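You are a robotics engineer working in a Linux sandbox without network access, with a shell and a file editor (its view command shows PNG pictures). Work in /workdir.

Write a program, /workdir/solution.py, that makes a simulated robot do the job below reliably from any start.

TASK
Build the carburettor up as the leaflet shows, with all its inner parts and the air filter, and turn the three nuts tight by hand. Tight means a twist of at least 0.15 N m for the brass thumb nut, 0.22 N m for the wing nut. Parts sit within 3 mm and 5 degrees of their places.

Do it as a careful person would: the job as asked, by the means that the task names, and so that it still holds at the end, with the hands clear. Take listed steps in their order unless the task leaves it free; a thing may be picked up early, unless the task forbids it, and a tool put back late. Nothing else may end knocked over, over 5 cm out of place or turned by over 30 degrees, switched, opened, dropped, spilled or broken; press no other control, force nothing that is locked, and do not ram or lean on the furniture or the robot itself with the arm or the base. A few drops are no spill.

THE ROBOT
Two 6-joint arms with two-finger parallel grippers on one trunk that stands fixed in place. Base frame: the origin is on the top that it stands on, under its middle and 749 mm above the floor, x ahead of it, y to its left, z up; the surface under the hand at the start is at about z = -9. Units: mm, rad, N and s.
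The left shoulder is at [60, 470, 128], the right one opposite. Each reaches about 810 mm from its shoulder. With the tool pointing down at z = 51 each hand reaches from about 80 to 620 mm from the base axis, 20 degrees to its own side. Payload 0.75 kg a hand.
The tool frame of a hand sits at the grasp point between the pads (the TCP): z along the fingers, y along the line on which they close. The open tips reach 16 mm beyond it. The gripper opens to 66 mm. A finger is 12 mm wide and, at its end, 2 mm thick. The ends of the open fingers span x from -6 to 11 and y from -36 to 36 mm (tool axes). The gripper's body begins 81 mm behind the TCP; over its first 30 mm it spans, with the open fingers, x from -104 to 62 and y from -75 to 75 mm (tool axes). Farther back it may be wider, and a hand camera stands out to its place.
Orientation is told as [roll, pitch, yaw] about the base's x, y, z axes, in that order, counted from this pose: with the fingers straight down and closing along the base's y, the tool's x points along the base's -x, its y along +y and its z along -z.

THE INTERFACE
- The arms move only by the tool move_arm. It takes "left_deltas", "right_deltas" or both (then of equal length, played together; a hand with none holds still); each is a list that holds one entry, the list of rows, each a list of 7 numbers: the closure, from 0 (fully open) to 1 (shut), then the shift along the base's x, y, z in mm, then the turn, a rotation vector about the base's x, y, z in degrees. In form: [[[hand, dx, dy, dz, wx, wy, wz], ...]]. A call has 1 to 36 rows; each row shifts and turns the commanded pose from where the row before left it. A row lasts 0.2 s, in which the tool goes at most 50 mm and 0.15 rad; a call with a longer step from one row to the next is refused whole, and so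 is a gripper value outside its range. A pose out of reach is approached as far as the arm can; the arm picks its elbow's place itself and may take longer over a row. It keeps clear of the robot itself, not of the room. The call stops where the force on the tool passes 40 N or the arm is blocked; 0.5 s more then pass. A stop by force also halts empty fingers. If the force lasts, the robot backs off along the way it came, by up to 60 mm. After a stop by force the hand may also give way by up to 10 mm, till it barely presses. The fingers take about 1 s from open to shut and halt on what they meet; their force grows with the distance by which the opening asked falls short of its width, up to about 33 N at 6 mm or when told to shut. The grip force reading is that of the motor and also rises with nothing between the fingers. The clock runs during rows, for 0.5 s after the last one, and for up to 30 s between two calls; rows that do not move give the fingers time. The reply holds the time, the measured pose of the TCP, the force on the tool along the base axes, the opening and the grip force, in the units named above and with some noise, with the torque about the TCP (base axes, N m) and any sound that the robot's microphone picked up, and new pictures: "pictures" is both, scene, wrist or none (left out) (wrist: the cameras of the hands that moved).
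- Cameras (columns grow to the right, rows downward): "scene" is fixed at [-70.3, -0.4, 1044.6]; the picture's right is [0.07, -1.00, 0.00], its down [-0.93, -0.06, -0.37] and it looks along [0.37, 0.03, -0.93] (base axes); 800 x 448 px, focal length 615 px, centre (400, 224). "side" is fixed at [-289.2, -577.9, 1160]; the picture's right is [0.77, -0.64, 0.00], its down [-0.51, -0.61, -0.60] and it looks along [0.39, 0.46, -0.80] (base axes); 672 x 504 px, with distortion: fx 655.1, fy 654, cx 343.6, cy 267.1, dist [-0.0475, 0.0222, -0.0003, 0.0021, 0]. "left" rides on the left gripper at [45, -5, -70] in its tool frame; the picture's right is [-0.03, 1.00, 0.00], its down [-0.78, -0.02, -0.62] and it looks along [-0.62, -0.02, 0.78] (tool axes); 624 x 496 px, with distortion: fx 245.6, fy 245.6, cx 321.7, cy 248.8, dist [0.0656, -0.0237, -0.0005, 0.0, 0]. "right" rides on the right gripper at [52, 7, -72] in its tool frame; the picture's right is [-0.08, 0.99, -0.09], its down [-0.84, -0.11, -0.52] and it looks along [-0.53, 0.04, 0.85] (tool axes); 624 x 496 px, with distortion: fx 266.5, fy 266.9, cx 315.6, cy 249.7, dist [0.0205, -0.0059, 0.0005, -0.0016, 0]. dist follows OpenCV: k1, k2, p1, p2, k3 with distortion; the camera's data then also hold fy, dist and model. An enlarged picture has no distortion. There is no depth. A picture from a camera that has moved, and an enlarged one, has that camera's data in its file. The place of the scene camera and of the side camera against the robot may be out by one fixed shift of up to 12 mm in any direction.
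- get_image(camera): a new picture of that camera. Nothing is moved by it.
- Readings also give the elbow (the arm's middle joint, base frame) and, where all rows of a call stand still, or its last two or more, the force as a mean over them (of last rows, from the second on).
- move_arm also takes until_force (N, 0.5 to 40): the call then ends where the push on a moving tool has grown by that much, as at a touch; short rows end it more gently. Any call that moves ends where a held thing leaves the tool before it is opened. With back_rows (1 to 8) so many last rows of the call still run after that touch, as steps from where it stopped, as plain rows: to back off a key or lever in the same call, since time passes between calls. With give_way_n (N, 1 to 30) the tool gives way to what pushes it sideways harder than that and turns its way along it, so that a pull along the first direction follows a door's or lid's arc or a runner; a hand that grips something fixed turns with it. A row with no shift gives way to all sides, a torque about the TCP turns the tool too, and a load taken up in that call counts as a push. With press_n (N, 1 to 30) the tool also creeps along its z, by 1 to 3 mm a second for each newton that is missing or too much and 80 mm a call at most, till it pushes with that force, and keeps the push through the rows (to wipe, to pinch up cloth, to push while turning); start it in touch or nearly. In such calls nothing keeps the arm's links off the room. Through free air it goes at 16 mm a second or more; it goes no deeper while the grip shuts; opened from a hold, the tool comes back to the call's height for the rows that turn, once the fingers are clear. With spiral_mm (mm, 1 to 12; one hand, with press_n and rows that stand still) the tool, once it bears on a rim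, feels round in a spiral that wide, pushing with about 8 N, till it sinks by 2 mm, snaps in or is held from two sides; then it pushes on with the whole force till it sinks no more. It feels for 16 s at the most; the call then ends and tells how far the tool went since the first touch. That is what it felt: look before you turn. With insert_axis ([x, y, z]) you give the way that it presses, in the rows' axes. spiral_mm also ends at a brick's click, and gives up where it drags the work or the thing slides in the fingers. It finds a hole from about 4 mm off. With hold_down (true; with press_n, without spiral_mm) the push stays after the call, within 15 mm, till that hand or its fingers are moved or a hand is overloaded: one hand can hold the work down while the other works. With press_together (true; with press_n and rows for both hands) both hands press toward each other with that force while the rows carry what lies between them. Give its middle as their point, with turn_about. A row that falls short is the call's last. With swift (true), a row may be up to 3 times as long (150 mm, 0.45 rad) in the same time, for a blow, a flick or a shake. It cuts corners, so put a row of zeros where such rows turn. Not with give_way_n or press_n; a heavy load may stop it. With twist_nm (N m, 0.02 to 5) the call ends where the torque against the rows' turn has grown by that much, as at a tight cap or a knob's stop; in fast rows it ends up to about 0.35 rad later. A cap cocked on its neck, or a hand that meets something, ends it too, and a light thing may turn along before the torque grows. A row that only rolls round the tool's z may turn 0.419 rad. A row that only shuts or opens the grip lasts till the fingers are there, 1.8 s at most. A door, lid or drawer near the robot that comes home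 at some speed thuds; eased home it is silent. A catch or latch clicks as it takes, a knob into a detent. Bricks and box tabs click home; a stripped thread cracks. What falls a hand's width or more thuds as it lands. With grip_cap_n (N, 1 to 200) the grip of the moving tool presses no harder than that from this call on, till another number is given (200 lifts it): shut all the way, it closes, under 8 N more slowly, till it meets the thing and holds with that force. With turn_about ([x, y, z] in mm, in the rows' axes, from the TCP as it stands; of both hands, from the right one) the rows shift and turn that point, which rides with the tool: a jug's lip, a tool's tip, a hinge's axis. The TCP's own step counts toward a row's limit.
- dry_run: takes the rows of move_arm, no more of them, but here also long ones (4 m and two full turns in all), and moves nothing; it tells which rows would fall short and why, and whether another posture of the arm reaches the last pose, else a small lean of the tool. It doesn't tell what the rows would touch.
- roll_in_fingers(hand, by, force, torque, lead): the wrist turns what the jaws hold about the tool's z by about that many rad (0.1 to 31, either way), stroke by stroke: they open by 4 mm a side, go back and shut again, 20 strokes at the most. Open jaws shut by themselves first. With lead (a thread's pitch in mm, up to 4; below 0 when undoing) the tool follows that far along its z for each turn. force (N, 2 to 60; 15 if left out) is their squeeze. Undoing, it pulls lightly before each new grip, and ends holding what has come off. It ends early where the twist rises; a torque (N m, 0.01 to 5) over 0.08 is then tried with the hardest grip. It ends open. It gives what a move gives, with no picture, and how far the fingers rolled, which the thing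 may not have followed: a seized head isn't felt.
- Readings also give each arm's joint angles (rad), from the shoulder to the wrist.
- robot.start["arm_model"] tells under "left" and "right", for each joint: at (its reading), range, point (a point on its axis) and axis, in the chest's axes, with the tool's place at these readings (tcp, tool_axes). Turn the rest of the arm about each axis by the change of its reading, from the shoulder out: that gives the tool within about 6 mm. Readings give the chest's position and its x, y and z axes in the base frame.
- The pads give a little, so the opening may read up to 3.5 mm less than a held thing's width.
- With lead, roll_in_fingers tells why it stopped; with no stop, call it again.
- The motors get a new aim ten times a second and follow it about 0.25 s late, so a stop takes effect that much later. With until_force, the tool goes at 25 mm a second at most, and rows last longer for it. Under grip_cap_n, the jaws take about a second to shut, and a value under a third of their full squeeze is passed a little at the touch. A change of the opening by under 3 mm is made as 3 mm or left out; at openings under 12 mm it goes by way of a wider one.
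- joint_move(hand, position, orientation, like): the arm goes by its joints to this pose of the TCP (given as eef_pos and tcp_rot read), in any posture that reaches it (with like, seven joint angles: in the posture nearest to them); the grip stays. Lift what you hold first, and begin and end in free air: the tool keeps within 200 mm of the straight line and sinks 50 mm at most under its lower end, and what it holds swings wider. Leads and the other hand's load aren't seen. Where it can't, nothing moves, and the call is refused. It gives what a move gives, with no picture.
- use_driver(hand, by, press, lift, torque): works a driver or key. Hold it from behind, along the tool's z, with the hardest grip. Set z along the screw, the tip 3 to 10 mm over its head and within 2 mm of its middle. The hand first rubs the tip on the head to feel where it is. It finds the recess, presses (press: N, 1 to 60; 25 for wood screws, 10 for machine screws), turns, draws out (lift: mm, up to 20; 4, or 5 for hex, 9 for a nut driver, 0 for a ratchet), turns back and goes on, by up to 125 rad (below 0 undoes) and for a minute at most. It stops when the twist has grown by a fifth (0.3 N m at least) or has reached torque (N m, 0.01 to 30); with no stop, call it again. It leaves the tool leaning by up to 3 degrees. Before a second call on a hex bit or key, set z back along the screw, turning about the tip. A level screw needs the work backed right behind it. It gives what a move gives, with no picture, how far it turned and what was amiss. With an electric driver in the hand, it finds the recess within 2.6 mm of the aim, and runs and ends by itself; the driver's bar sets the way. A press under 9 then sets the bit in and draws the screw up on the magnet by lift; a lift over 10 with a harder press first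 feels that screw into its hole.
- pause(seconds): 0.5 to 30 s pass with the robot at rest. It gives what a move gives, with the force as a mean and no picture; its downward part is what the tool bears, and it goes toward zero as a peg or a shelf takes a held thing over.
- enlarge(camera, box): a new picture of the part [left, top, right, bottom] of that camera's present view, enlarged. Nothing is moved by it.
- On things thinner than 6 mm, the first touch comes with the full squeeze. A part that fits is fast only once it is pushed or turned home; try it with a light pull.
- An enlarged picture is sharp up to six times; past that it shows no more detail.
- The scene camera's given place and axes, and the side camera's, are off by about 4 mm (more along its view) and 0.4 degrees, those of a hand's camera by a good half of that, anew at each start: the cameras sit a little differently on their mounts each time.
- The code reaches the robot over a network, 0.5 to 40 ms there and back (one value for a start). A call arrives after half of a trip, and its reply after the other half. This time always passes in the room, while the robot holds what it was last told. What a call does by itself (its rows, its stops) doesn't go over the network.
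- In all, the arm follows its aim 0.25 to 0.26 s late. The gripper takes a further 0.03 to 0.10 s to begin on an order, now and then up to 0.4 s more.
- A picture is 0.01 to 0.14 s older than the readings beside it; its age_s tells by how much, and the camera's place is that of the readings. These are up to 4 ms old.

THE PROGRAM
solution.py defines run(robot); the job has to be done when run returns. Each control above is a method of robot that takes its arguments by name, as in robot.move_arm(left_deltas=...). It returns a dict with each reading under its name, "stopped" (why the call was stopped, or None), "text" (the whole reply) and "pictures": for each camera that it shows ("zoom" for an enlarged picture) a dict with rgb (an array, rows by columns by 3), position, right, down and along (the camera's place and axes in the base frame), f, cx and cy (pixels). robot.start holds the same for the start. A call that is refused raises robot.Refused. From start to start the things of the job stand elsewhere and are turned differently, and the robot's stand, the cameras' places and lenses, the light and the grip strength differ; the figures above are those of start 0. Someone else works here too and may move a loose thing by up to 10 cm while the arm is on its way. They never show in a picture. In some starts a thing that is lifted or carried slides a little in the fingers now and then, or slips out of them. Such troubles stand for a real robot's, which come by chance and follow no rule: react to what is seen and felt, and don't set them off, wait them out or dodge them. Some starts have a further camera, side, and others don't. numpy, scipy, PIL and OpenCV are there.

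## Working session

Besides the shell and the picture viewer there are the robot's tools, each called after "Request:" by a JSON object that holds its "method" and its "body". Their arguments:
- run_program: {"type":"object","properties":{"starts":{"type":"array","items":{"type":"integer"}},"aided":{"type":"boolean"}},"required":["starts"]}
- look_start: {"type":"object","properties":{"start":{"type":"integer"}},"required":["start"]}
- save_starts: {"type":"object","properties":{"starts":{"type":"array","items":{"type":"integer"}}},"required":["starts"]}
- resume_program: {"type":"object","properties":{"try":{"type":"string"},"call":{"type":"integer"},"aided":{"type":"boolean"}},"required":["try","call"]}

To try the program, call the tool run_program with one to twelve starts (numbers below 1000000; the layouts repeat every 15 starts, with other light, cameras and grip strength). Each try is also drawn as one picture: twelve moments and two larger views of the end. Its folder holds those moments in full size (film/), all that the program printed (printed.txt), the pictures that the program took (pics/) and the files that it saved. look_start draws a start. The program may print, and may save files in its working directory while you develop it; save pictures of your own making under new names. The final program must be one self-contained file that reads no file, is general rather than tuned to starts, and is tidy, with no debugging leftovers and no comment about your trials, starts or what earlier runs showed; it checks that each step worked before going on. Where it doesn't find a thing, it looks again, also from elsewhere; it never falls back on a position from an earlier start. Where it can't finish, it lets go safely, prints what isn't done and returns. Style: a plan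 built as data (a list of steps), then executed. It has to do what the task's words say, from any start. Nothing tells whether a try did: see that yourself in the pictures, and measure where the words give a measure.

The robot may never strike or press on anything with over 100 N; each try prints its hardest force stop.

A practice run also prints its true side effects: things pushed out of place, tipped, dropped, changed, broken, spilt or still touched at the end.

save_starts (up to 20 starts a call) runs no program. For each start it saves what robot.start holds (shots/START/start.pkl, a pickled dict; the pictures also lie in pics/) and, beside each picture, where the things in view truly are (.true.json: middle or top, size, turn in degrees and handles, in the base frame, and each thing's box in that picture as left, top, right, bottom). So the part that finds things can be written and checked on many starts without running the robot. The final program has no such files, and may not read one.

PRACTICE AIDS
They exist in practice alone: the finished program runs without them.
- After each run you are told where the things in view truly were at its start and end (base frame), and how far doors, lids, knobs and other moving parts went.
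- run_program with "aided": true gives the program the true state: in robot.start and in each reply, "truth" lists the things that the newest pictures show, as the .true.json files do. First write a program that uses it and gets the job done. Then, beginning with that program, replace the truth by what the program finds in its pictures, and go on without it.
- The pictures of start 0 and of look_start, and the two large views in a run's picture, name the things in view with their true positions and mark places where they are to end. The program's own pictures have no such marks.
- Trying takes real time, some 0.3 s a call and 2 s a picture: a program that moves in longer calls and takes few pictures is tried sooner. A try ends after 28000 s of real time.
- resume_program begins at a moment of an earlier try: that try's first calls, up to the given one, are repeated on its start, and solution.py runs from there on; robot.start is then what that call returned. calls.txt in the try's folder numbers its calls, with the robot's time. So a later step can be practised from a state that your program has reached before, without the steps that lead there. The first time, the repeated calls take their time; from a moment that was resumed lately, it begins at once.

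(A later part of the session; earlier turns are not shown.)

```bash
cd /workdir && cat src/30_vision* src/35_search*; cat dev/ed.py; cat lg; cat dev/lib.py
```

```text
# ---------------------------------------------------------------------------------------------
# Vision
# ---------------------------------------------------------------------------------------------

SECTORS = 16


def camera_pose(data):
    axes = Rotation.from_matrix(np.array([data["right"], data["down"], data["along"]]).T)
    return pose(data["position"], axes.as_matrix())


class Picture:
    """A picture without distortion, and the pose that its camera is thought to have."""

    def __init__(self, data, frame):
        self.rgb = np.ascontiguousarray(data["rgb"], np.uint8)
        self.focal = np.array([data["f"], data.get("fy", data["f"])])
        self.centre = np.array([data["cx"], data["cy"]]) - 0.5
        self.size = np.array(self.rgb.shape[1::-1])
        self.frame, self.from_body = frame, None
        self.masked = np.zeros(self.rgb.shape[:2], np.uint8)

    @property
    def eye(self):
        return self.frame[:3, 3]

    def project(self, points):
        local = (points - self.eye) @ self.frame[:3, :3]
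        return local[..., :2] / np.maximum(local[..., 2:], 1.0) * self.focal + self.centre

    def on_level(self, pixels, z):
        """Where the rays through these pixels meet the level z."""
        rays = at_height((np.atleast_2d(pixels) - self.centre) / self.focal, 1) @ self.frame[:3, :3].T
        return self.eye + rays * (z - self.eye[2]) / np.minimum(rays[:, 2:], -1e-3)

    def pixels_per_mm(self, point):
        return self.focal[0] / max((point - self.eye) @ self.frame[:3, 2], 30.0)

    def cells(self, pixels):
        """Row and column of each pixel, and whether the picture shows the scene there."""
        cells = np.rint(pixels).astype(np.int32)
        inner = np.clip(cells, 2, self.size - 3)
        rows, columns = inner[..., 1], inner[..., 0]
        return rows, columns, (cells == inner).all(-1) & (self.masked[rows, columns] == 0)

    def mask(self, corners):
        """Hides the convex thing with these corners from all searches."""
        if ((corners - self.eye) @ self.frame[:3, 2]).min() > 5:
            hull = cv2.convexHull(self.project(corners).astype(np.int32))
            cv2.fillConvexPoly(self.masked, hull, 1)
            cv2.polylines(self.masked, [hull], True, 1, 7)

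    def normals(self, points, along):
        return unit(self.project(points + 0.1 * along) - self.project(points))[:, ::-1] * (1, -1)

    @cached_property
    def smooth(self):
        return cv2.GaussianBlur(self.rgb.astype(np.float32), (0, 0), 1.0)

    @cached_property
    def grain(self):
        first, second = self.smooth[::3, 2::3], self.smooth[::3, :-2:3]
        return np.clip(np.median(norm(first - second, axis=2) / (first.mean(2) + 12) ** 0.5), 0.07, 0.24)

    def noise(self, colours):
        """How large a gradient the grain alone makes among these colours."""
        return self.grain * (colours.mean(-1) + 12) ** 0.5

    @cached_property
    def edge_distances(self):
        """For each direction of an edge's normal, the distance to the nearest such edge."""
        dx, dy = (cv2.Sobel(self.smooth, cv2.CV_32F, *order) / 4 for order in ((1, 0), (0, 1)))
        cosine, sine = (dx * dx - dy * dy).sum(2), 2 * (dx * dy).sum(2)
        angle = np.arctan2(sine, cosine) / 2
        clear = 20 * np.hypot(sine, cosine) ** 0.5 / self.noise(self.smooth)
        edges = cv2.Canny(np.int16(clear * np.cos(angle)), np.int16(clear * np.sin(angle)),
                          20 * 2.8, 20 * 5, L2gradient=True)
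        sector = np.where(edges, np.rint(angle / np.pi * SECTORS) % SECTORS, 255).astype(np.uint8)
        others = [~np.isin(np.arange(256), np.arange(k - 1, k + 2) % SECTORS) for k in range(SECTORS)]
        return np.array([cv2.convertScaleAbs(cv2.distanceTransform(
            cv2.LUT(sector, np.uint8(other)), cv2.DIST_L2, 3)) for other in others])

    @cached_property
    def colours(self):
        """Generous masks of the colours that the parts and the bench have."""
        red, green, blue = cv2.split(np.log(self.smooth + 10))
        red, blue = red - green, blue - green
        return {
            "green": red < -0.17,
            "grey": (red > -0.17) & (red < 0.17) & (blue - red > -0.33),
            "white": (red > -0.17) & (blue > -0.35) & (green > np.median(green[::5, ::5]) + 0.15),
            "paper": (red > -0.17) & (green > np.median(green[::5, ::5]) - 0.6),
            "brass": (red > -0.12) & (blue - red < -0.28) & (blue + red < -0.05),
            "orange": red > 0.2,
            "wood": red > 0.1,
        }

    def share(self, points, colours):
        """The share of the points (the last but one axis) that show one of these colours."""
        rows, columns, seen = self.cells(self.project(points))
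        matches = np.any([self.colours[name][rows, columns] for name in colours.split()], axis=0)
        return np.where(seen, matches, 0.3).mean(-1)

    def crossings(self, pixels, normals, reach):
        """Offsets and strengths of the edges met along each normal."""
        steps = np.arange(-reach - 2, reach + 3)
        lines = pixels[:, None] + steps[:, None] * normals[:, None]
        sideways = normals[:, None, ::-1] * (1, -1)
        left, middle, right = (
            cv2.remap(self.smooth, (lines + k * sideways).astype(np.float32), None,
                      cv2.INTER_LINEAR, borderMode=cv2.BORDER_REPLICATE) for k in (-1.5, 0, 1.5))
        mean = (left + middle + right) / 3
        across = norm(mean[:, 2:] - mean[:, :-2], axis=2)
        before, here, after = across[:, :-2], across[:, 1:-1], across[:, 2:]
        clear = here / self.noise(mean[:, 2:-2])
        slanted = norm(right - left, axis=2)[:, 2:-2] > 0.75 * here
        peak = (here > before) & (here >= after) & (clear > 2.2) & ~slanted
        fine = np.where(peak, (after - before) / np.maximum(4 * here - 2 * (before + after), 1e-6), 0)
        return steps[2:-2] + fine, np.where(peak, clear ** 2 / (clear ** 2 + 36), 0)


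@dataclass
class Fit:
    """A pose, the share of the model's edges that the picture bears out, and the covariance."""
    frame: np.ndarray
    support: float = 0.0
    spread: np.ndarray = None


def sharpness(picture, frame):
    """How closely, in pixels, a model's edge is expected to lie on the picture's."""
    return max(0.8, 0.12 * picture.pixels_per_mm(frame[:3, 3]))


def edge_samples(solid, frame, picture, others, span):
    """For each edge sample: the picture's edges beside it, and how it moves with the pose."""
    points, along, weights = solid.edges(frame, picture)
    pixels, normals = picture.project(points), picture.normals(points, along)
    seen = picture.cells(pixels)[2]
    for other, place in others:
        seen &= ~other.hides(place, picture, points, 0.5)
    shift = np.stack([((picture.project(points + 0.05 * axis) - pixels) * normals).sum(1) / 0.05
                      for axis in np.eye(3)], axis=1)
    slopes, sharp = np.c_[shift, np.cross(points - frame[:3, 3], shift)], sharpness(picture, frame)
    offsets, strengths = picture.crossings(pixels, normals, span)
    return offsets[seen] / sharp, strengths[seen], slopes[seen] / sharp, weights[seen], pixels[seen], seen


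def align(offsets, strengths, slopes, weights, prior, wanted):
    """The change that puts edge samples on the picture's edges, with a narrowing tolerance.

    The prior pulls the change towards wanted. Returns the change, the share of the samples
    that lie on an edge and their information.
    """
    change = np.zeros(6)
    for width in np.r_[np.geomspace(max(offsets.max() / 2.5, 1), 1, 8), 1, 1]:
        likely = strengths * np.exp(-0.5 * ((offsets - (slopes @ change)[:, None]) / width) ** 2)
        total = likely.sum(1)
        targets = (likely * offsets).sum(1) / (total + 1e-9)
        trust = weights * total / (total + 0.15)
        weighted = slopes.T * trust / (4 * width ** 2)
        change = np.linalg.solve(weighted @ slopes + prior, weighted @ targets + prior @ wanted)
    return change, 1.15 * trust.sum() / weights.sum(), weighted @ slopes


def fit(solid, frame, pictures, doubt, reach=2.0, others=(), centre=None):
    """Refines the solid's pose in some pictures.

    doubt holds the deviations allowed from centre (else from frame), in shift and turn.
    reach is how far, in mm, edges are sought; others are (solid, pose) that may hide it.
    """
    centre = frame if centre is None else centre
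    prior, first = np.diag(np.power(doubt, -2.0)), pictures[0]
    for span in np.array([1, 0.4, 0]) * reach * first.pixels_per_mm(frame[:3, 3]):
        span = int(max(span, 3 * sharpness(first, frame) + 1))
        found = [edge_samples(solid, frame, picture, others, span) for picture in pictures]
        *samples, pixels, seen = map(np.concatenate, zip(*found))
        if len(pixels) < 20:
            return Fit(centre)
        change, support, information = align(*samples, prior, difference(centre, frame))
        frame = nudged(frame, change)
    breadth = (np.linalg.eigvalsh(np.cov(pixels.T))[0] + 1) ** 0.5
    ray = np.r_[frame[:3, 3] - first.eye, 0, 0, 0] * 0.4 / breadth
    spread = 3 * np.linalg.inv(information + 3 * prior) + np.outer(ray, ray)
    return Fit(frame, support * min(1.0, len(pixels) / min(60, len(seen) / 3)), spread)


def edge_scores(solid, frame, shifts, picture, tolerance, others=()):
    """How well the solid's edges lie on the picture's, for each shift of the frame."""
    points, along, weights = solid.edges(frame, picture)
    for other, place in others:
        seen = ~other.hides(place, picture, points)
        points, along, weights = points[seen], along[seen], weights[seen]
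    if len(points) < 10:
        return np.zeros(len(shifts))
    normals = picture.normals(points, along)
    sectors = np.rint(np.arctan2(normals[:, 1], normals[:, 0]) / np.pi * SECTORS).astype(int) % SECTORS
    tolerance = max(tolerance * picture.pixels_per_mm(frame[:3, 3]), 2.0)
    scores, kept = np.zeros(len(shifts)), np.arange(len(shifts))
    for most, survivors in (31, len(shifts)), (150, 20 + len(shifts) // 20):
        kept, some = np.argsort(-scores)[:survivors], spread_over(len(points), most)
        rows, columns, seen = picture.cells(picture.project(points[some] + shifts[kept, None]))
        right, crosswise = (np.maximum(1 - picture.edge_distances[k, rows, columns] / tolerance, 0)
                            for k in (sectors[some], sectors[some] - SECTORS // 2))
        scores[:] = 0
        scores[kept] = np.where(seen, right - 0.3 * crosswise, 0.15) @ weights[some] / weights[some].sum()
    return scores


def peaks(scores, places, count, apart):
    """The indices of the best places that lie so far apart."""
    scores, chosen = np.array(scores, float), []
    while len(chosen) < count and len(scores) and scores.max() > 0:
        chosen.append(scores.argmax())
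        scores[norm(places - places[chosen[-1]], axis=1) < apart] = 0
    return chosen


def locate(solid, frames, pictures, radius, doubt, others=(), rise=0.0, step=1.0):
    """The best fit of the solid within a radius and a rise of any of these poses."""
    shifts, starts = lattice((radius, step), (radius, step), (rise, 1.5 * step)), []
    for frame in frames:
        scores = sum(edge_scores(solid, frame, shifts, picture, 1.3 * step, others) for picture in pictures)
        starts += [(scores[k], pose(shifts[k]) @ frame, frame) for k in peaks(scores, shifts, 3, 1.6 * step)]
    starts.sort(key=itemgetter(0), reverse=True)
    fits = [fit(solid, start, pictures, doubt, 1.3 * step, others, frame) for _, start, frame in starts[:3]]
    return max(fits, key=attrgetter("support"), default=Fit(frames[0]))


def ways_round(kind, step):
    """Turns about z that together show a part of this kind every way round."""
    whole = 2 * np.pi / kind.turns
    return [upright(yaw=yaw) for yaw in ([0] if kind.turns == ROUND else np.arange(0, whole, step))]


def spun(frame, kind, angle):
    """The frame, and for a part that isn't round also that frame turned by up to this angle."""
    return [frame @ upright(yaw=k * angle / 2) for k in ([0] if kind.turns == ROUND else range(-2, 3))]


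def tumbles(kind, step):
    """Turns that together show a part of this kind every way that it may lean after a fall."""
    leans = np.arccos(np.arange(1, np.cos(kind.sway), -step ** 2 / (2 * np.pi)))
    return [pose(turn=(lean * np.cos(2.4 * k), lean * np.sin(2.4 * k), 0)) @ upright(yaw=yaw)
            for k, lean in enumerate(leans) for yaw, in lattice((0.6 * kind.sway * (kind.turns == 1), step))]


def on_bench(picture, middles, radius):
    """How much of a ring around each point shows the bench's green."""
    return picture.share(middles[..., None, :] + at_height(circle(0.25).samples()[1], 0) * radius, "green")


def likeness(kind, solid, found, picture):
    """How far a fit looks like this kind, by its edges, its colour and its surroundings."""
    plain = edge_scores(solid, found.frame, np.zeros((1, 3)), picture, 1.0)[0]
    share = picture.share(apply(found.frame, solid.core), kind.colours)
    around = on_bench(picture, apply(found.frame, solid.middle), solid.radius + 6)
    return (found.support + plain) / 2 * min(1.0, 0.4 + share) * min(1.0, 0.7 + around)


def marks_in(picture, kind, mark, places, count):
    """The places at which the picture is most like the kind's round mark."""
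    shares = picture.share(places[:, None] + mark.core[spread_over(len(mark.core), 8)], kind.colours)
    if kind.twin_marks:
        shares[:] = 1
    places, shares = places[shares > 0.35], shares[shares > 0.35]
    if not kind.twin_marks:
        shares *= np.minimum(1, 0.25 + on_bench(picture, places + mark.middle, mark.radius + 12))
    patches = np.rint(places[:, :2] / (0.2 * picture.eye[2])) @ (1, 1000)
    scores = np.zeros(len(places))
    for patch in np.unique(patches):
        some = patches == patch
        middle = places[some].mean(0)
        scores[some] = edge_scores(mark, pose(middle), places[some] - middle, picture, 2.5)
    return places[peaks((scores + 0.1) * np.minimum(1, 0.2 + shares), places, count, 10 + kind.mark_play)]


def candidates(picture, kind, scale, area, count=8):
    """Where the picture may show this kind standing on the area's points: (likeness, pose)."""
    solid, mark = Solid(kind.prisms, scale), Solid(kind.mark or kind.prisms, scale)
    places = area + (0, 0, kind.levels[0] * scale) - mark.middle * (1, 1, 0)
    places = places[picture.cells(picture.project(places + mark.middle))[2]]
    step = np.clip(solid.radius / 25, 1.5, 3)
    shifts = lattice((kind.mark_play, step), (kind.mark_play, step), (0, 1))
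    pivots = [pose(-mark.middle * (side, 1, 1)) for side in (1, -1)[:1 + kind.twin_marks]]
    for place in marks_in(picture, kind, mark, places, count):
        frames = [pose(place + mark.middle) @ turn @ pivot
                  for turn in ways_round(kind, 3 * step / solid.radius) for pivot in pivots]
        scores = np.array([edge_scores(solid, frame, shifts, picture, 1.7 * step) for frame in frames])
        starts = [raised(pose(shifts[scores[k].argmax()]) @ frames[k], (level - kind.levels[0]) * scale)
                  for k in np.argsort(-scores.max(1))[:3] for level in kind.levels]
        fits = [fit(solid, start, [picture], [9, 9, 2, 0.02, 0.02, 0.1], 3 * step) for start in starts]
        yield max(((likeness(kind, solid, one, picture), one.frame) for one in fits), key=itemgetter(0))


def tumbled_poses(kind, solid, pictures, places, yaw, step):
    """Rough poses at which the pictures may show the part, its middle on a place: (score, pose)."""
    rough = Solid(kind.mark, solid.scale) if kind.mark and kind.turns > 1 else solid
    centre = np.median(places, axis=0)
    for turn in tumbles(kind, 0.07 + 3 / solid.radius):
        frame = pose(centre) @ turn @ upright(yaw=yaw) @ pose(-solid.middle)
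        scores = sum(edge_scores(rough, frame, places - centre, picture, 1.3 * step) for picture in pictures)
        for k in peaks(scores, places, 3, 8):
            yield scores[k], pose(places[k] - centre) @ frame


def stitched(whole, tiles):
    """One sharp picture from a whole view and enlarged pieces of it, each with its own exposure."""
    zoom = tiles[0]["f"] / whole["f"]
    canvas = cv2.resize(np.ascontiguousarray(whole["rgb"], np.uint8), None, fx=zoom, fy=zoom)
    for tile in tiles:
        k = tiles[0]["f"] / tile["f"]
        corner = zoom * np.array([whole["cx"], whole["cy"]]) - k * np.array([tile["cx"], tile["cy"]])
        left, top = np.ceil(np.maximum(corner, 0)).astype(int)
        height, width = (k * np.array(tile["rgb"].shape[:2])).astype(int) - 2
        piece = canvas[top:top + height, left:left + width]
        shift = corner - (left, top) + (k - 1) / 2
        sharp = cv2.warpAffine(np.float32(tile["rgb"]), np.c_[k * np.eye(2), shift], piece.shape[1::-1],
                               borderMode=cv2.BORDER_REPLICATE)
        gain = (cv2.blur(np.float32(piece), (81, 81)) + 1) / (cv2.blur(sharp, (81, 81)) + 1)
        piece[:] = np.clip(sharp * gain, 0, 255)
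    return {"rgb": canvas, **{key: zoom * whole[key] for key in ("f", "cx", "cy")}}


import glob
def path(p): return glob.glob(f"/workdir/src/{p}*")[0]
def sub(p,a,b):
    p=path(p); s=open(p).read(); assert s.count(a)==1,(p,a,s.count(a)); open(p,"w").write(s.replace(a,b))
def between(p,a,z,b):
    p=path(p); s=open(p).read(); assert s.count(a)==1,(p,a,s.count(a)); i=s.index(a); j=s.index(z,i+len(a)) if z else len(s); open(p,"w").write(s[:i]+b+s[j:])
#!/bin/bash
# lg run [level] [from-step] [to-step]
awk -F'|' -v L=${2:-1} -v A=${3:--1} -v B=${4:-99} 'BEGIN{s=-1} $3~/^STEP/{split($3,w," "); s=w[2]} $1<=L && s>=A && s<=B {sub(/^[^|]*\|/,""); print}' /workdir/runs/$1/log.txt | cut -c1-${W:-260}
import os; os.environ["OMP_NUM_THREADS"]="1"; os.environ["OPENBLAS_NUM_THREADS"]="1"
import glob,pickle,sys,time
_src=''.join(open(f).read() for f in sorted(glob.glob('/workdir/src/[1-8]*.py')))
open('/workdir/dev/_all.py','w').write(_src)
def dbg(*a,level=1):
    if level<=VERB: print(*a)
VERB=0
def dbg_pic(*a,**k): pass
def dbg_reply(*a): pass
exec(compile(_src,'/workdir/dev/_all.py','exec'))
np.set_printoptions(precision=2,suppress=True,linewidth=200)
def load(run):
    L=pickle.load(open(f'/workdir/runs/{run}/log.pkl','rb')); out={}
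    for l in L:
        if 'pic' in l:
            l['path']=f'/workdir/runs/{run}/'+l['name']; out[int(l['name'][1:4])]=l
    return out
def getpic(l):
    d=dict(l['pic'],rgb=cv2.imread(l['path'])[:,:,::-1]); return Picture(d,camera_pose(d))
def draw(p,items,txt='',k=1):
    m=p.rgb[:,:,::-1].copy()
    if k!=1: m=cv2.resize(m,None,fx=k,fy=k,interpolation=cv2.INTER_CUBIC)
    for i,(s,f) in enumerate(items):
        P,_,w=s.edges(f,p)
        for u,ww in zip((p.project(P)+.5)*k-.5,w):
            if abs(u).max()<5000: cv2.circle(m,tuple((u*16).round().astype(int).tolist()),12,[(0,0,255),(255,0,255),(255,255,0)][i%3] if ww==1 else (255,80,0),-1,cv2.LINE_AA,4)
    cv2.putText(m,txt,(4,14),0,.45,(0,0,0),3); cv2.putText(m,txt,(4,14),0,.45,(0,255,255),1)
    return m
def sheet(ims,cols=3,name='a',sc=1):
    if sc!=1: ims=[cv2.resize(m,None,fx=sc,fy=sc,interpolation=cv2.INTER_AREA) for m in ims]
    h=max(m.shape[0] for m in ims); w=max(m.shape[1] for m in ims); rows=-(-len(ims)//cols)
    M=np.zeros((rows*h,cols*w,3),np.uint8)
    for i,m in enumerate(ims): M[i//cols*h:i//cols*h+m.shape[0],i%cols*w:i%cols*w+m.shape[1]]=m
    cv2.imwrite('/workdir/v/'+name+'.png',M)
def toolpose(r,side): return pose(r[side+'_eef_pos'],Rotation.from_euler('xyz',r[side+'_tcp_rot']).as_matrix()@np.diag([-1.,1,-1]))

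import json,io,copyreg
class _R: start=None
exec(open('/workdir/src/90_plan.py').read().split('def run')[0])
def state(run,k,name='state'):
    st=pickle.load(open(f'/workdir/shots/0/start.pkl','rb'))
    class U(pickle.Unpickler):
        def persistent_load(s,k): return {"robot":_R,"lenses":st['pictures'],"empty":{}}[k] if k in("robot","lenses","empty") else None if k.startswith('step') else globals()[k]
    b=U(open(f'/workdir/runs/{run}/{name}{k}.pkl','rb')).load()['bench']; b.__dict__.setdefault('failed_grasps',[]); return b
def zoom(run,call):
    d=json.load(open(f'/workdir/runs/{run}/pics/{call:03d}_zoom.json')); d['rgb']=cv2.imread(f'/workdir/runs/{run}/pics/{call:03d}_zoom.png')[:,:,::-1]; return d

import re
def zooms(run):
    calls=[int(l.split()[0]) for l in open(f'/workdir/runs/{run}/calls.txt') if 'enlarge' in l]
    fs=sorted(glob.glob(f'/workdir/runs/{run}/pics/*_zoom.png'),key=lambda f:int(f.split('/')[-1].split('_')[0]))
    return dict(zip(calls[-len(fs):],fs))
def views(run,step,words=('load','seat','inspect')):
    """groups: (call, word, scale, frame, pictures)"""
    L=open(f'/workdir/runs/{run}/log.txt').read(); c0=int(re.search(rf'\|(\d+)\|STEP {step} ',L)[1]); m=re.search(rf'\|(\d+)\|STEP {step+1} ',L); c1=int(m[1]) if m else 1e9
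    Z=zooms(run); f=open(f'/workdir/runs/{run}/pics.pkl','rb'); G={}
    off=len(open(f'/workdir/runs/{run}/calls.txt').read().splitlines())-int(L.splitlines()[-1].split('|')[1])
    while True:
        try: n,c,txt,frame,focal,centre,mask,items=pickle.load(f)
        except EOFError: break
        if not c0<c<=c1 or txt.split()[0] not in words: continue
        for k in (c,c-1,c-2):
            if k+off in Z:
                d=json.load(open(Z[k+off][:-3]+'json'))
                if abs(d['cx']-.5-centre[0])<.1 and abs(d['cy']-.5-centre[1])<.1 and abs(d['f']-focal[0])<.1: break
        else: continue
        d['rgb']=cv2.imread(Z[k+off])[:,:,::-1]; p=Picture(d,frame); p.masked=cv2.imdecode(mask,0); p.n=n
        G.setdefault(c,[c,txt.split()[0],*(items[0] if items else (0,None)),[]])[-1].append(p)
    return list(G.values())

def traced(run,k):
    i,frame,rows=pickle.load(open(f'/workdir/runs/{run}/tracepics{k}.pkl','rb')); P=[]
    for rgb,fr,focal,centre,mask in rows:
        p=Picture(dict(rgb=cv2.imdecode(rgb,1),f=focal[0],fy=focal[1],cx=centre[0]+.5,cy=centre[1]+.5),fr); p.masked=cv2.imdecode(mask,0); P.append(p)
    return state(run,k,'trace'),PLAN[i],frame,P
```

```bash
cd /workdir && cat dev/bodyfit.py; cat src/40_calibration.py
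```

```text
import sys; sys.path.insert(0,'/workdir/dev')
from lib import *
def groups(run,k):
    """yield (load view, [(picture with prior frame, prior body)])"""
    L=open(f'/workdir/runs/{run}/log.txt').read()
    B={p.n:(p,fr) for c,w,sc,fr,P in views(run,k,('left','right')) for p in P}
    for c,w,sc,fr,P in views(run,k,('load',)):
        if len(P)!=2 or not re.search(rf'\|{c}\|  line up',L): continue
        n=P[0].n; out=[]
        if n-2 not in B or n-1 not in B: continue
        for m in n-2,n-1:
            p,f=B[m]; d=np.array(re.search(rf'pic {m} \w+ body \S+ \[(.*?)\]',L)[1].split(),float)/[1,1,1,57,57,57]
            out.append((p,nudged(f,-d)))
        yield sc,fr,out
def strategy(rot,shift=1.5,retry=None):
    def f(S,body,p,others):
        F=locate(S,[body],[p],3,[shift]*3+[rot]*3,others)
        if retry is not None and F.support<.55:
            d=[6.5]*3+[6.5/200]*3; G=locate(S,[body@upright(yaw=y) for y in(-.04,0,.04)],[p],13,d,others,step=1.08)
            for r in 8,5,3:
                a=fit(S,G.frame,[p],d,r,others); G=a if a.support>G.support-.02 else G
            if G.support>F.support+retry: F=G
        return F
    return f
if __name__=='__main__':
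    ST={'now':strategy(.0075,retry=0),'noretry':strategy(.0075),'.004':strategy(.004,1),'.002':strategy(.002,1),'.001':strategy(.001,1)}
    for k in map(int,sys.argv[1:]):
        R={s:[] for s in ST}
        for f in sorted(glob.glob(f'runs/02[89]*/state{k}.pkl')):
            run=f.split('/')[1]; b=state(run,k); A=b.assembly[0]
            for sc,fr,out in list(groups(run,k))[1:3]:
                S=Solid(PLAN[k].kind.prisms,sc); prior=[p.frame for p,_ in out]; body=out[1][1]
                for s,fn in ST.items():
                    for (p,bd),pf in zip(out,prior):
                        p.frame=pf; F=fn(A,bd,p,[(S,fr)]); p.frame=body@inverse(F.frame)@pf
                    P=[p for p,_ in out]; o=[(A,body)]
                    J=locate(S,[fr],P,2,[2]*3+[.03,.03,.1],o,rise=2,step=.7)
                    H=fit(S,J.frame,P[:1],[1,1,.3,.002,.002,.002],1,o); W=locate(S,[J.frame],P[1:],2.1,[1,1,.3,.002,.002,.002],o,step=.7)
                    ax=unit(np.cross(P[0].eye-fr[:3,3],P[1].eye-fr[:3,3]))
                    R[s].append((J.support,abs((H.frame-W.frame)[:3,3]@ax)))
        print(PLAN[k].kind.name,len(R['now']))
        for s,v in R.items(): v=np.array(v); print(f'  {s:9s} support {v[:,0].mean():.3f} disagreement',np.percentile(v[:,1],[50,75,90,100]),flush=True)
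# ---------------------------------------------------------------------------------------------
# Calibration: where the body, the cameras and the hands truly are
# ---------------------------------------------------------------------------------------------

UNKNOWNS = {
    "body": [30, 30, 20, 0, 0, 0.1],
    "scale": [0.03, 0, 0, 0, 0, 0],
    **{name: [8, 8, 8, 0.006, 0.006, 0.006] for name in ("scene", "side")},
    **{side: [3, 2.5, 3.5, 0.004, 0.004, 0.004] for side in SHOULDERS},
    **{side + " joints": [0.015, 0.015, 0.015, 0.04, 0.04, 0.04] for side in SHOULDERS},
}
PLAY = 0.001
USUAL_SCALE = 0.96


@dataclass
class Sighting:
    """The body (at scale 1) or a camera's own fingers, in that camera's frame."""
    camera: str
    seen: np.ndarray
    noise: np.ndarray
    joints: np.ndarray
    moment: int
    fingers: bool
    slopes: np.ndarray = None


class Calibration:
    """Least squares over all sightings for the UNKNOWNS, with a Gaussian process for the play."""

    def __init__(self, start):
        self.mounts = {name: camera_pose(data) for name, data in start["pictures"].items()}
        for side in SHOULDERS:
            self.mounts[side] = inverse(read_pose(start, side)) @ self.mounts[side]
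        self.prior = np.concatenate(list(UNKNOWNS.values())) ** 2
        self.begin(pose())

    def begin(self, body):
        self.first_body, self.sightings = body, []
        self.state, self.spread, self.pulls = np.zeros(len(self.prior)), np.diag(self.prior), np.zeros((0, 6))

    def value(self, name, state=None):
        first = 6 * list(UNKNOWNS).index(name)
        return (self.state if state is None else state)[..., first:first + 6]

    @property
    def body(self):
        return nudged(self.first_body, self.value("body"))

    @property
    def scale(self):
        return USUAL_SCALE + self.value("scale")[0]

    def mount(self, camera):
        """A fixed camera in the base frame, a hand's camera in the tool's frame."""
        return nudged(self.mounts[camera], self.value(camera))

    def likeness(self, side, joints, moment):
        """How far each sighting shares its play with this posture at this moment."""
        return np.array([(one.camera == side) * (0.25 * (one.moment == moment) + 0.75 * np.exp(
            -norm(one.joints - joints) / 1.5 - abs(one.moment - moment) / 40)) for one in self.sightings])

    def offsets(self, side, joints, moment):
        """True minus read joint angles."""
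        play = self.likeness(side, joints, moment) @ self.pulls
        return self.value(side + " joints") + PLAY * play

    def error(self, sighting):
        camera = self.mount(sighting.camera)
        if sighting.fingers:
            return difference(camera @ sighting.seen, pose())
        if sighting.camera in SHOULDERS:
            joints = sighting.joints + self.value(sighting.camera + " joints")
            camera = tool_at(sighting.camera, joints) @ camera
        return difference(camera @ scaled(sighting.seen, self.scale), self.body)

    def play_slopes(self, sighting):
        if sighting.camera not in SHOULDERS:
            return np.zeros((6, 6))
        return self.value(sighting.camera + " joints", sighting.slopes) * PLAY

    def add(self, camera, picture, found, joints=np.zeros(6), moment=0, fingers=False):
        """Takes in a fit, unless it contradicts what is known."""
        seen = scaled(inverse(picture.frame) @ found.frame, 1 if fingers else 1 / self.scale)
        floor = [0.1] * 3 + ([0.02] * 3 if fingers else [0.002, 0.002, 0.001])
        new = Sighting(camera, seen, found.spread + np.diag(floor) ** 2, joints, moment, fingers)
        state, error, errors = self.state, self.error(new), []
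        for step in np.eye(len(state)):
            self.state = state + 1e-5 * step
            errors.append(self.error(new))
        self.state, new.slopes = state, (errors - error).T / 1e-5
        play = self.play_slopes(new)
        expected = new.slopes @ self.spread @ new.slopes.T + play @ play.T + new.noise
        self.surprise = error @ np.linalg.solve(expected, error)  #D
        if error @ np.linalg.solve(expected, error) > 45:
            return False
        self.sightings = self.sightings[:30] + self.sightings[30:][-30:] + [new]
        self.solve()
        return True

    def solve(self):
        slopes = np.vstack([one.slopes for one in self.sightings])
        play = np.vstack([self.play_slopes(one) for one in self.sightings])
        alike = [self.likeness(one.camera, one.joints, one.moment) for one in self.sightings]
        gain = (slopes * self.prior).T
        weights = np.linalg.inv(slopes @ gain + play @ play.T * np.kron(alike, np.ones((6, 6)))
                                + block_diag(*[one.noise for one in self.sightings]))
        for _ in range(3):
            errors = np.concatenate([self.error(one) for one in self.sightings])
            pulls = weights @ (slopes @ self.state - errors)
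            self.state = gain @ pulls
        self.evidence = np.linalg.slogdet(weights)[1] - pulls @ (slopes @ self.state - errors)  #D
        self.spread = np.diag(self.prior) - gain @ weights @ gain.T
        self.pulls = (play * pulls[:, None]).reshape(-1, 6, 6).sum(1)
```

```bash
cd /workdir && ./lg 029_start148 1 9 9 | head -70; ./lg 029_start135 1 12 13 | head -60
```

```text
493|STEP 9 float t=831 cpu=230
493|  plan float 10.51 left [-0.71 0.74 -0.43 -0.35 1.24 1.55] tilt 19.00
495|  pic 257 inspect float 0.87 [-2.04 1.34 -2.52 -0.88 0.72 -0.67]
498|  pic 258 inspect float 0.03 [ 1.5 2.72 -0.18 -0.03 -0.05 -3.11]
498|MISHAP the float is not where it was
500|  pic 259 search [(0.43)] [[325. 52. -2.] [448. 168. -2.]]
502|  pic 260 confirm float 0.53 [330.89 64.35 -4.17]
502|  plan float 10.51 left [-0.82 0.64 -0.23 -0.36 1.27 -1.16] tilt 20.14
504|  pic 261 inspect float 0.55 [-0.8 0.68 0.37 0.18 1.75 2.66]
507|  pic 262 inspect float 0.52 [-0.4 -0.42 0.16 -0.74 1.03 0.4 ]
513|  shut 29.00 of 26.66
518|  line up [ -0.29 0.55 -14.94 -1.71 -0.97 0.38] support 0.37 aside [0. 0.]
526|  line up [-0.63 0.32 2.03 0.66 2.67 -0.53] support 0.35 aside [0. 0.]
533|  line up [-2.85 0.34 -0.22 0.46 12.19 0.13] support 0.38 aside [0. 0.]
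538|MISHAP the float is not in the fingers as it was
539|  put down at [118.11 11.28 26.2 ] lean 0.00 hand 25.84
554|  plan float 11.42 left [-1.43 0.34 0.28 -0.11 0.61 0.27] tilt 20.00
556|  pic 279 inspect float 0.53 [-3.75 2.12 7.83 -2.76 0.4 -0.2 ]
559|  pic 280 inspect float 0.47 [-0.02 0.37 -1.17 -1.24 0.06 0.06]
563|  shut 24.40 of 26.66
564|    TEXT stopped in row 3 (left hand): the held thing left the tool; the commanded pose is now the measured one ['stopped in row 3 (left hand): the held thing left the tool; the commanded pose is now the measured one']
564|MISHAP the left arm did not get there (stopped in row 3 (left hand): the held thing left the tool; the commanded pose is now the measured one)
565|  lost at [110.38 1.09 17.39] 0.00
571|RESULT 8 left
571|END t=960 cpu=242
515|STEP 12 thumb nut t=771 cpu=127
515|  plan thumb nut 1.08 right [ 0.41 0.22 0.46 0. 0.87 -0.12] tilt 0.70
517|  pic 274 inspect thumb nut 0.57 [-6.86 -7.09 -2.7 0.53 -0.76 0.08]
520|  pic 275 inspect thumb nut 0.61 [-0.29 0.33 -0.92 -0.36 0.08 -0.42]
526|  shut 17.50 of 19.26
533|  line up [ 2. 2.56 -15. 2.04 1.71 0. ] support 0.58 aside [0. 0.]
539|  surprise right 32.11
540|  line up [ 0.91 -1.85 -1.58 0.15 0.57 0. ] support 0.49 aside [0. 0.]
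545|  line up [-1.46 2.42 0.03 -0.17 -0.82 0. ] support 0.56 aside [0. 0.]
552|  line up [ 0.28 -0.42 -0.12 0.08 0.41 0. ] support 0.61 aside [0. 0.]
555|  on the stud -5.02 0.64
556|  stroke [54.56 33.38 26.34] 2.68 17.50 0.080
559|  pulled True -5.28 0.59
565|  pic 302 seat 0.61 [ 0.39 0.34 6.58 -0.05 1. 0. ]
570|  stroke [56.33 33.53 27.55] 2.69 18.60 0.088
576|  pic 306 seat 0.62 [ 0.43 0.42 5.66 -0.45 -0.26 0. ]
581|  stroke [56.34 33.31 25.88] 2.69 18.50 0.021
586|  surprise right 30.74
587|  pic 310 seat 0.51 [ 0.85 1.23 4.56 -0.7 0.11 0. ]
591|  stroke [56.79 33.63 23.57] 2.69 17.40 0.012
597|  pic 314 seat 0.61 [ 0.36 0.43 3.95 -0.56 0.1 0. ]
601|  stroke [56.41 33.65 23.5 ] 2.69 18.50 0.021
607|  pic 318 seat 0.63 [ 0.32 0.36 3.19 -0.83 0.42 0. ]
611|  stroke [56.21 33.35 22.99] 2.69 18.50 0.021
617|  pic 322 seat 0.67 [ 0.27 0.55 2.43 -0.42 1.01 0. ]
623|  stroke [55.83 33.33 21.53] 2.69 17.40 0.040
629|  pic 326 seat 0.63 [ 0.27 0.57 1.61 -0.24 0.91 0. ]
633|  stroke [56.15 33.46 21.84] 2.69 18.70 0.039
639|  pic 330 seat 0.64 [ 0.42 0.55 0.64 -0.3 0.21 0. ]
644|    TEXT stopped in row 8 (right hand): the torque grew by the amount asked; the commanded pose is now the measured one ['stopped in row 8 (right hand): the torque grew by the amount asked; the commanded pose is now the measured one']
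644|  stroke [55.45 32.91 22.23] -1.22 17.40 -0.229
645|    twist 0.279 -1.20 [ 0.09 -0.01 -0.11] 17.40
651|  pic 334 seat 0.64 [0.51 0.29 0.74 0.69 0.04 0. ]
651|STEP 13 thumb nut t=1008 cpu=153
651|  plan thumb nut inf
651|  plan thumb nut 0.27 right [ 0.52 0.42 0.15 -0.01 1. 0.53] tilt 0.53
653|  pic 336 inspect thumb nut 0.49 [-9.28 -6.67 -1.71 -0.43 -0.79 -0.1 ]
656|  pic 337 inspect thumb nut 0.62 [-0.16 0.82 -2.13 0.81 2.64 1.26]
662|  shut 18.70 of 19.24
663|  put down at [144.48 -44.92 17.71] lean 0.00 hand 0.31
670|  plan thumb nut 0.01 left [-1.41 0.7 -0.35 0. 1.23 -0.52] tilt 0.00
673|  pic 338 inspect thumb nut 0.58 [-0.53 -2.4 -2.32 1.7 0.29 -0.06]
677|  pic 339 inspect thumb nut 0.63 [-0.02 -0.26 -0.78 -0.16 0.02 0.18]
681|  shut 18.70 of 19.24
688|  line up [ 0.03 -1.48 -12.39 -2.13 5.24 0. ] support 0.54 aside [0. 0.]
692|  line up [-0.29 0.61 0.42 0.46 -1.44 0. ] support 0.61 aside [0. 0.]
697|  line up [ 1.02 -1.27 0.14 -0.91 -1.67 0. ] support 0.56 aside [0. 0.]
703|  line up [ 0.75 -0.92 -0.21 -1.06 -0.27 0. ] support 0.51 aside [0. 0.]
706|  line up [ 0.13 -0.34 0.66 -0.47 0.44 0. ] support 0.53 aside [0. 0.]
709|  on the stud -7.16 0.40
710|    TEXT stopped in row 13 (left hand): the torque grew by the amount asked; the commanded pose is now the measured one ['stopped in row 13 (left hand): the torque grew by the amount asked; the commanded pose is now the measured one']
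710|  stroke [-50.82 23.25 24.77] -0.25 18.70 0.001
711|    twist 0.089 -0.20 [-0.11 0.2 -0.01] 18.70
712|    twist 0.089 -0.14 [-0.31 0.59 0.09] 18.80
713|    twist 0.097 -0.08 [-0.62 1.09 0.17] 18.80
714|    twist 0.181 -0.04 [-1.14 1.48 -0.05] 18.70
715|    twist 0.181 0.03 [-1.45 2.18 -0.06] 18.70
718|  pulled False 0.56 0.46
722|  line up [ 13.23 -2.63 -3.66 -23.96 -11. 0. ] support 0.49 aside [0. 0.]
726|  line up [-0.54 0.3 0.57 0.36 0.58 0. ] support 0.45 aside [0. 0.]
```

```bash
cd /workdir && grep -h "confirm" runs/0{1[5-9],2}*/log.txt | sed -E 's/.*confirm ([a-z ]+) ([0-9.]+).*/\1 \2/' | sort | awk '{v=$NF; $NF=""; a[$0]=a[$0] " " v} END{for(k in a) print k, a[k]}'; grep -h "inspect" runs/02[6-9]*/log.txt | sed -E 's/.*inspect ([a-z ]+) ([0-9.]+).*/\1 \2/' | sort | awk '{v=$NF; $NF=""; n[$0]++; a[$0,n[$0]]=v} END{for(k in n) print k, n[k], a[k,1], a[k,2], a[k,3], a[k,4],a[k,5], "median", a[k,int(n[k]/2)]}'; sed -n 1,200p src/70_planning.py | grep -n "def " 
```

```text
thumb nut   0.00 0.00 0.00 0.00 0.00 0.00 0.00 0.00 0.00 0.00 0.00 0.00 0.00 0.00 0.00 0.00 0.00 0.00 0.00 0.00 0.00 0.00 0.00 0.00 0.00 0.00 0.00 0.00 0.00 0.00 0.00 0.00 0.00 0.00 0.00 0.00 0.00 0.00 0.00 0.18 0.19 0.20 0.20 0.20 0.21 0.21 0.21 0.21 0.21 0.21 0.22 0.22 0.22 0.22 0.22 0.22 0.22 0.22 0.23 0.23 0.23 0.23 0.23 0.23 0.23 0.23 0.23 0.23 0.24 0.24 0.24 0.24 0.24 0.24 0.24 0.24 0.24 0.24 0.24 0.24 0.24 0.25 0.25 0.25 0.25 0.25 0.25 0.25 0.25 0.26 0.26 0.26 0.26 0.26 0.26 0.27 0.27 0.27 0.27 0.27 0.28 0.28 0.28 0.28 0.28 0.29 0.29 0.29 0.29 0.30 0.30 0.30 0.31 0.31 0.32 0.32 0.33 0.34 0.34 0.34 0.34 0.35 0.35 0.36 0.36 0.36 0.36 0.37 0.38 0.39 0.40 0.41 0.42 0.62 0.69 0.71 0.72
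fuel strainer   0.72
booster venturi   0.70 0.71 0.74 0.74 0.75 0.75 0.75 0.76 0.76 0.76
pump plunger   0.20 0.27 0.27 0.30 0.32 0.37
float   0.00 0.00 0.00 0.00 0.00 0.00 0.07 0.07 0.07 0.07 0.08 0.08 0.08 0.08 0.08 0.08 0.08 0.08 0.08 0.08 0.09 0.09 0.09 0.10 0.10 0.11 0.11 0.12 0.12 0.12 0.12 0.13 0.13 0.13 0.14 0.14 0.14 0.15 0.15 0.15 0.16 0.16 0.16 0.16 0.17 0.17 0.19 0.21 0.53 0.83
filter element   0.68 0.73 0.77
pump spring   0.00 0.07 0.07 0.07 0.10 0.10 0.11 0.11 0.12 0.13 0.13 0.13 0.13 0.13 0.14 0.14 0.15 0.16 0.17 0.17 0.17 0.17 0.18 0.19 0.19 0.19 0.20 0.20 0.20 0.20 0.20 0.20 0.20 0.21 0.21 0.21 0.22 0.23 0.23 0.24 0.24 0.24 0.25 0.25 0.25 0.26 0.27 0.28 0.30 0.30 0.30 0.31 0.31 0.32 0.32 0.33 0.33 0.33 0.34 0.37 0.39 0.78
wing nut   0.63 0.66 0.76 0.78
choke tube   0.51 0.56 0.57 0.63 0.69 0.71 0.71 0.74 0.75
top cover   0.23 0.23 0.67 0.70
emulsion tube   0.22 0.26 0.30 0.31 0.33 0.34 0.35 0.35 0.47 0.57 0.68 0.74
thumb nut  116 0.15 0.21 0.49 0.50 0.53 median 0.62
fuel strainer  31 0.20 0.63 0.64 0.69 0.70 median 0.73
gasket  32 0.82 0.83 0.84 0.85 0.85 median 0.89
booster venturi  92 0.02 0.23 0.23 0.36 0.41 median 0.74
pump plunger  32 0.55 0.58 0.78 0.79 0.80 median 0.87
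float  35 0.03 0.36 0.47 0.52 0.53 median 0.85
filter lid  24 0.59 0.67 0.69 0.75 0.79 median 0.85
filter element  28 0.04 0.29 0.51 0.54 0.55 median 0.71
pump spring  49 0.34 0.34 0.36 0.55 0.57 median 0.78
choke tube  105 0.06 0.10 0.10 0.30 0.31 median 0.69
top cover  30 0.06 0.40 0.41 0.42 0.74 median 0.77
emulsion tube  102 0.14 0.15 0.23 0.29 0.30 median 0.82
10:def crowding(distance, enough):
14:def strain(side, tool):
25:def clearances(bench, obstacles, tools, gap, load=None):
44:def clearance(*scene):
48:def cheapest(options, further_cost):
58:def holds(kind, scale):
71:def all_ways(frame, turns):
75:def hover_height(bench, thing, tool):
80:def above(arm, tool, height):
86:def opening(bench, thing, grip, tools):
96:def plan_pick(bench, thing, arm, grip, hold):
103:    def further_cost(way):
115:def release_height(bench, obstacles, tool, gap):
125:def plan_place(bench, step, arm, grip, hold):
133:    def further_cost(frame):
141:def plan_grasp(bench, thing, onward):
153:def leaning(solid, frame, angle, signs=(1,)):
159:def stopovers(bench, step, toppled):
167:    def feasible(frames, onward, most):
186:def plan_stopover(bench, places, arm, grip, hold):
192:def viewpoint(point, heading, back, up, tilt):
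197:def heading_to(side, point):
```

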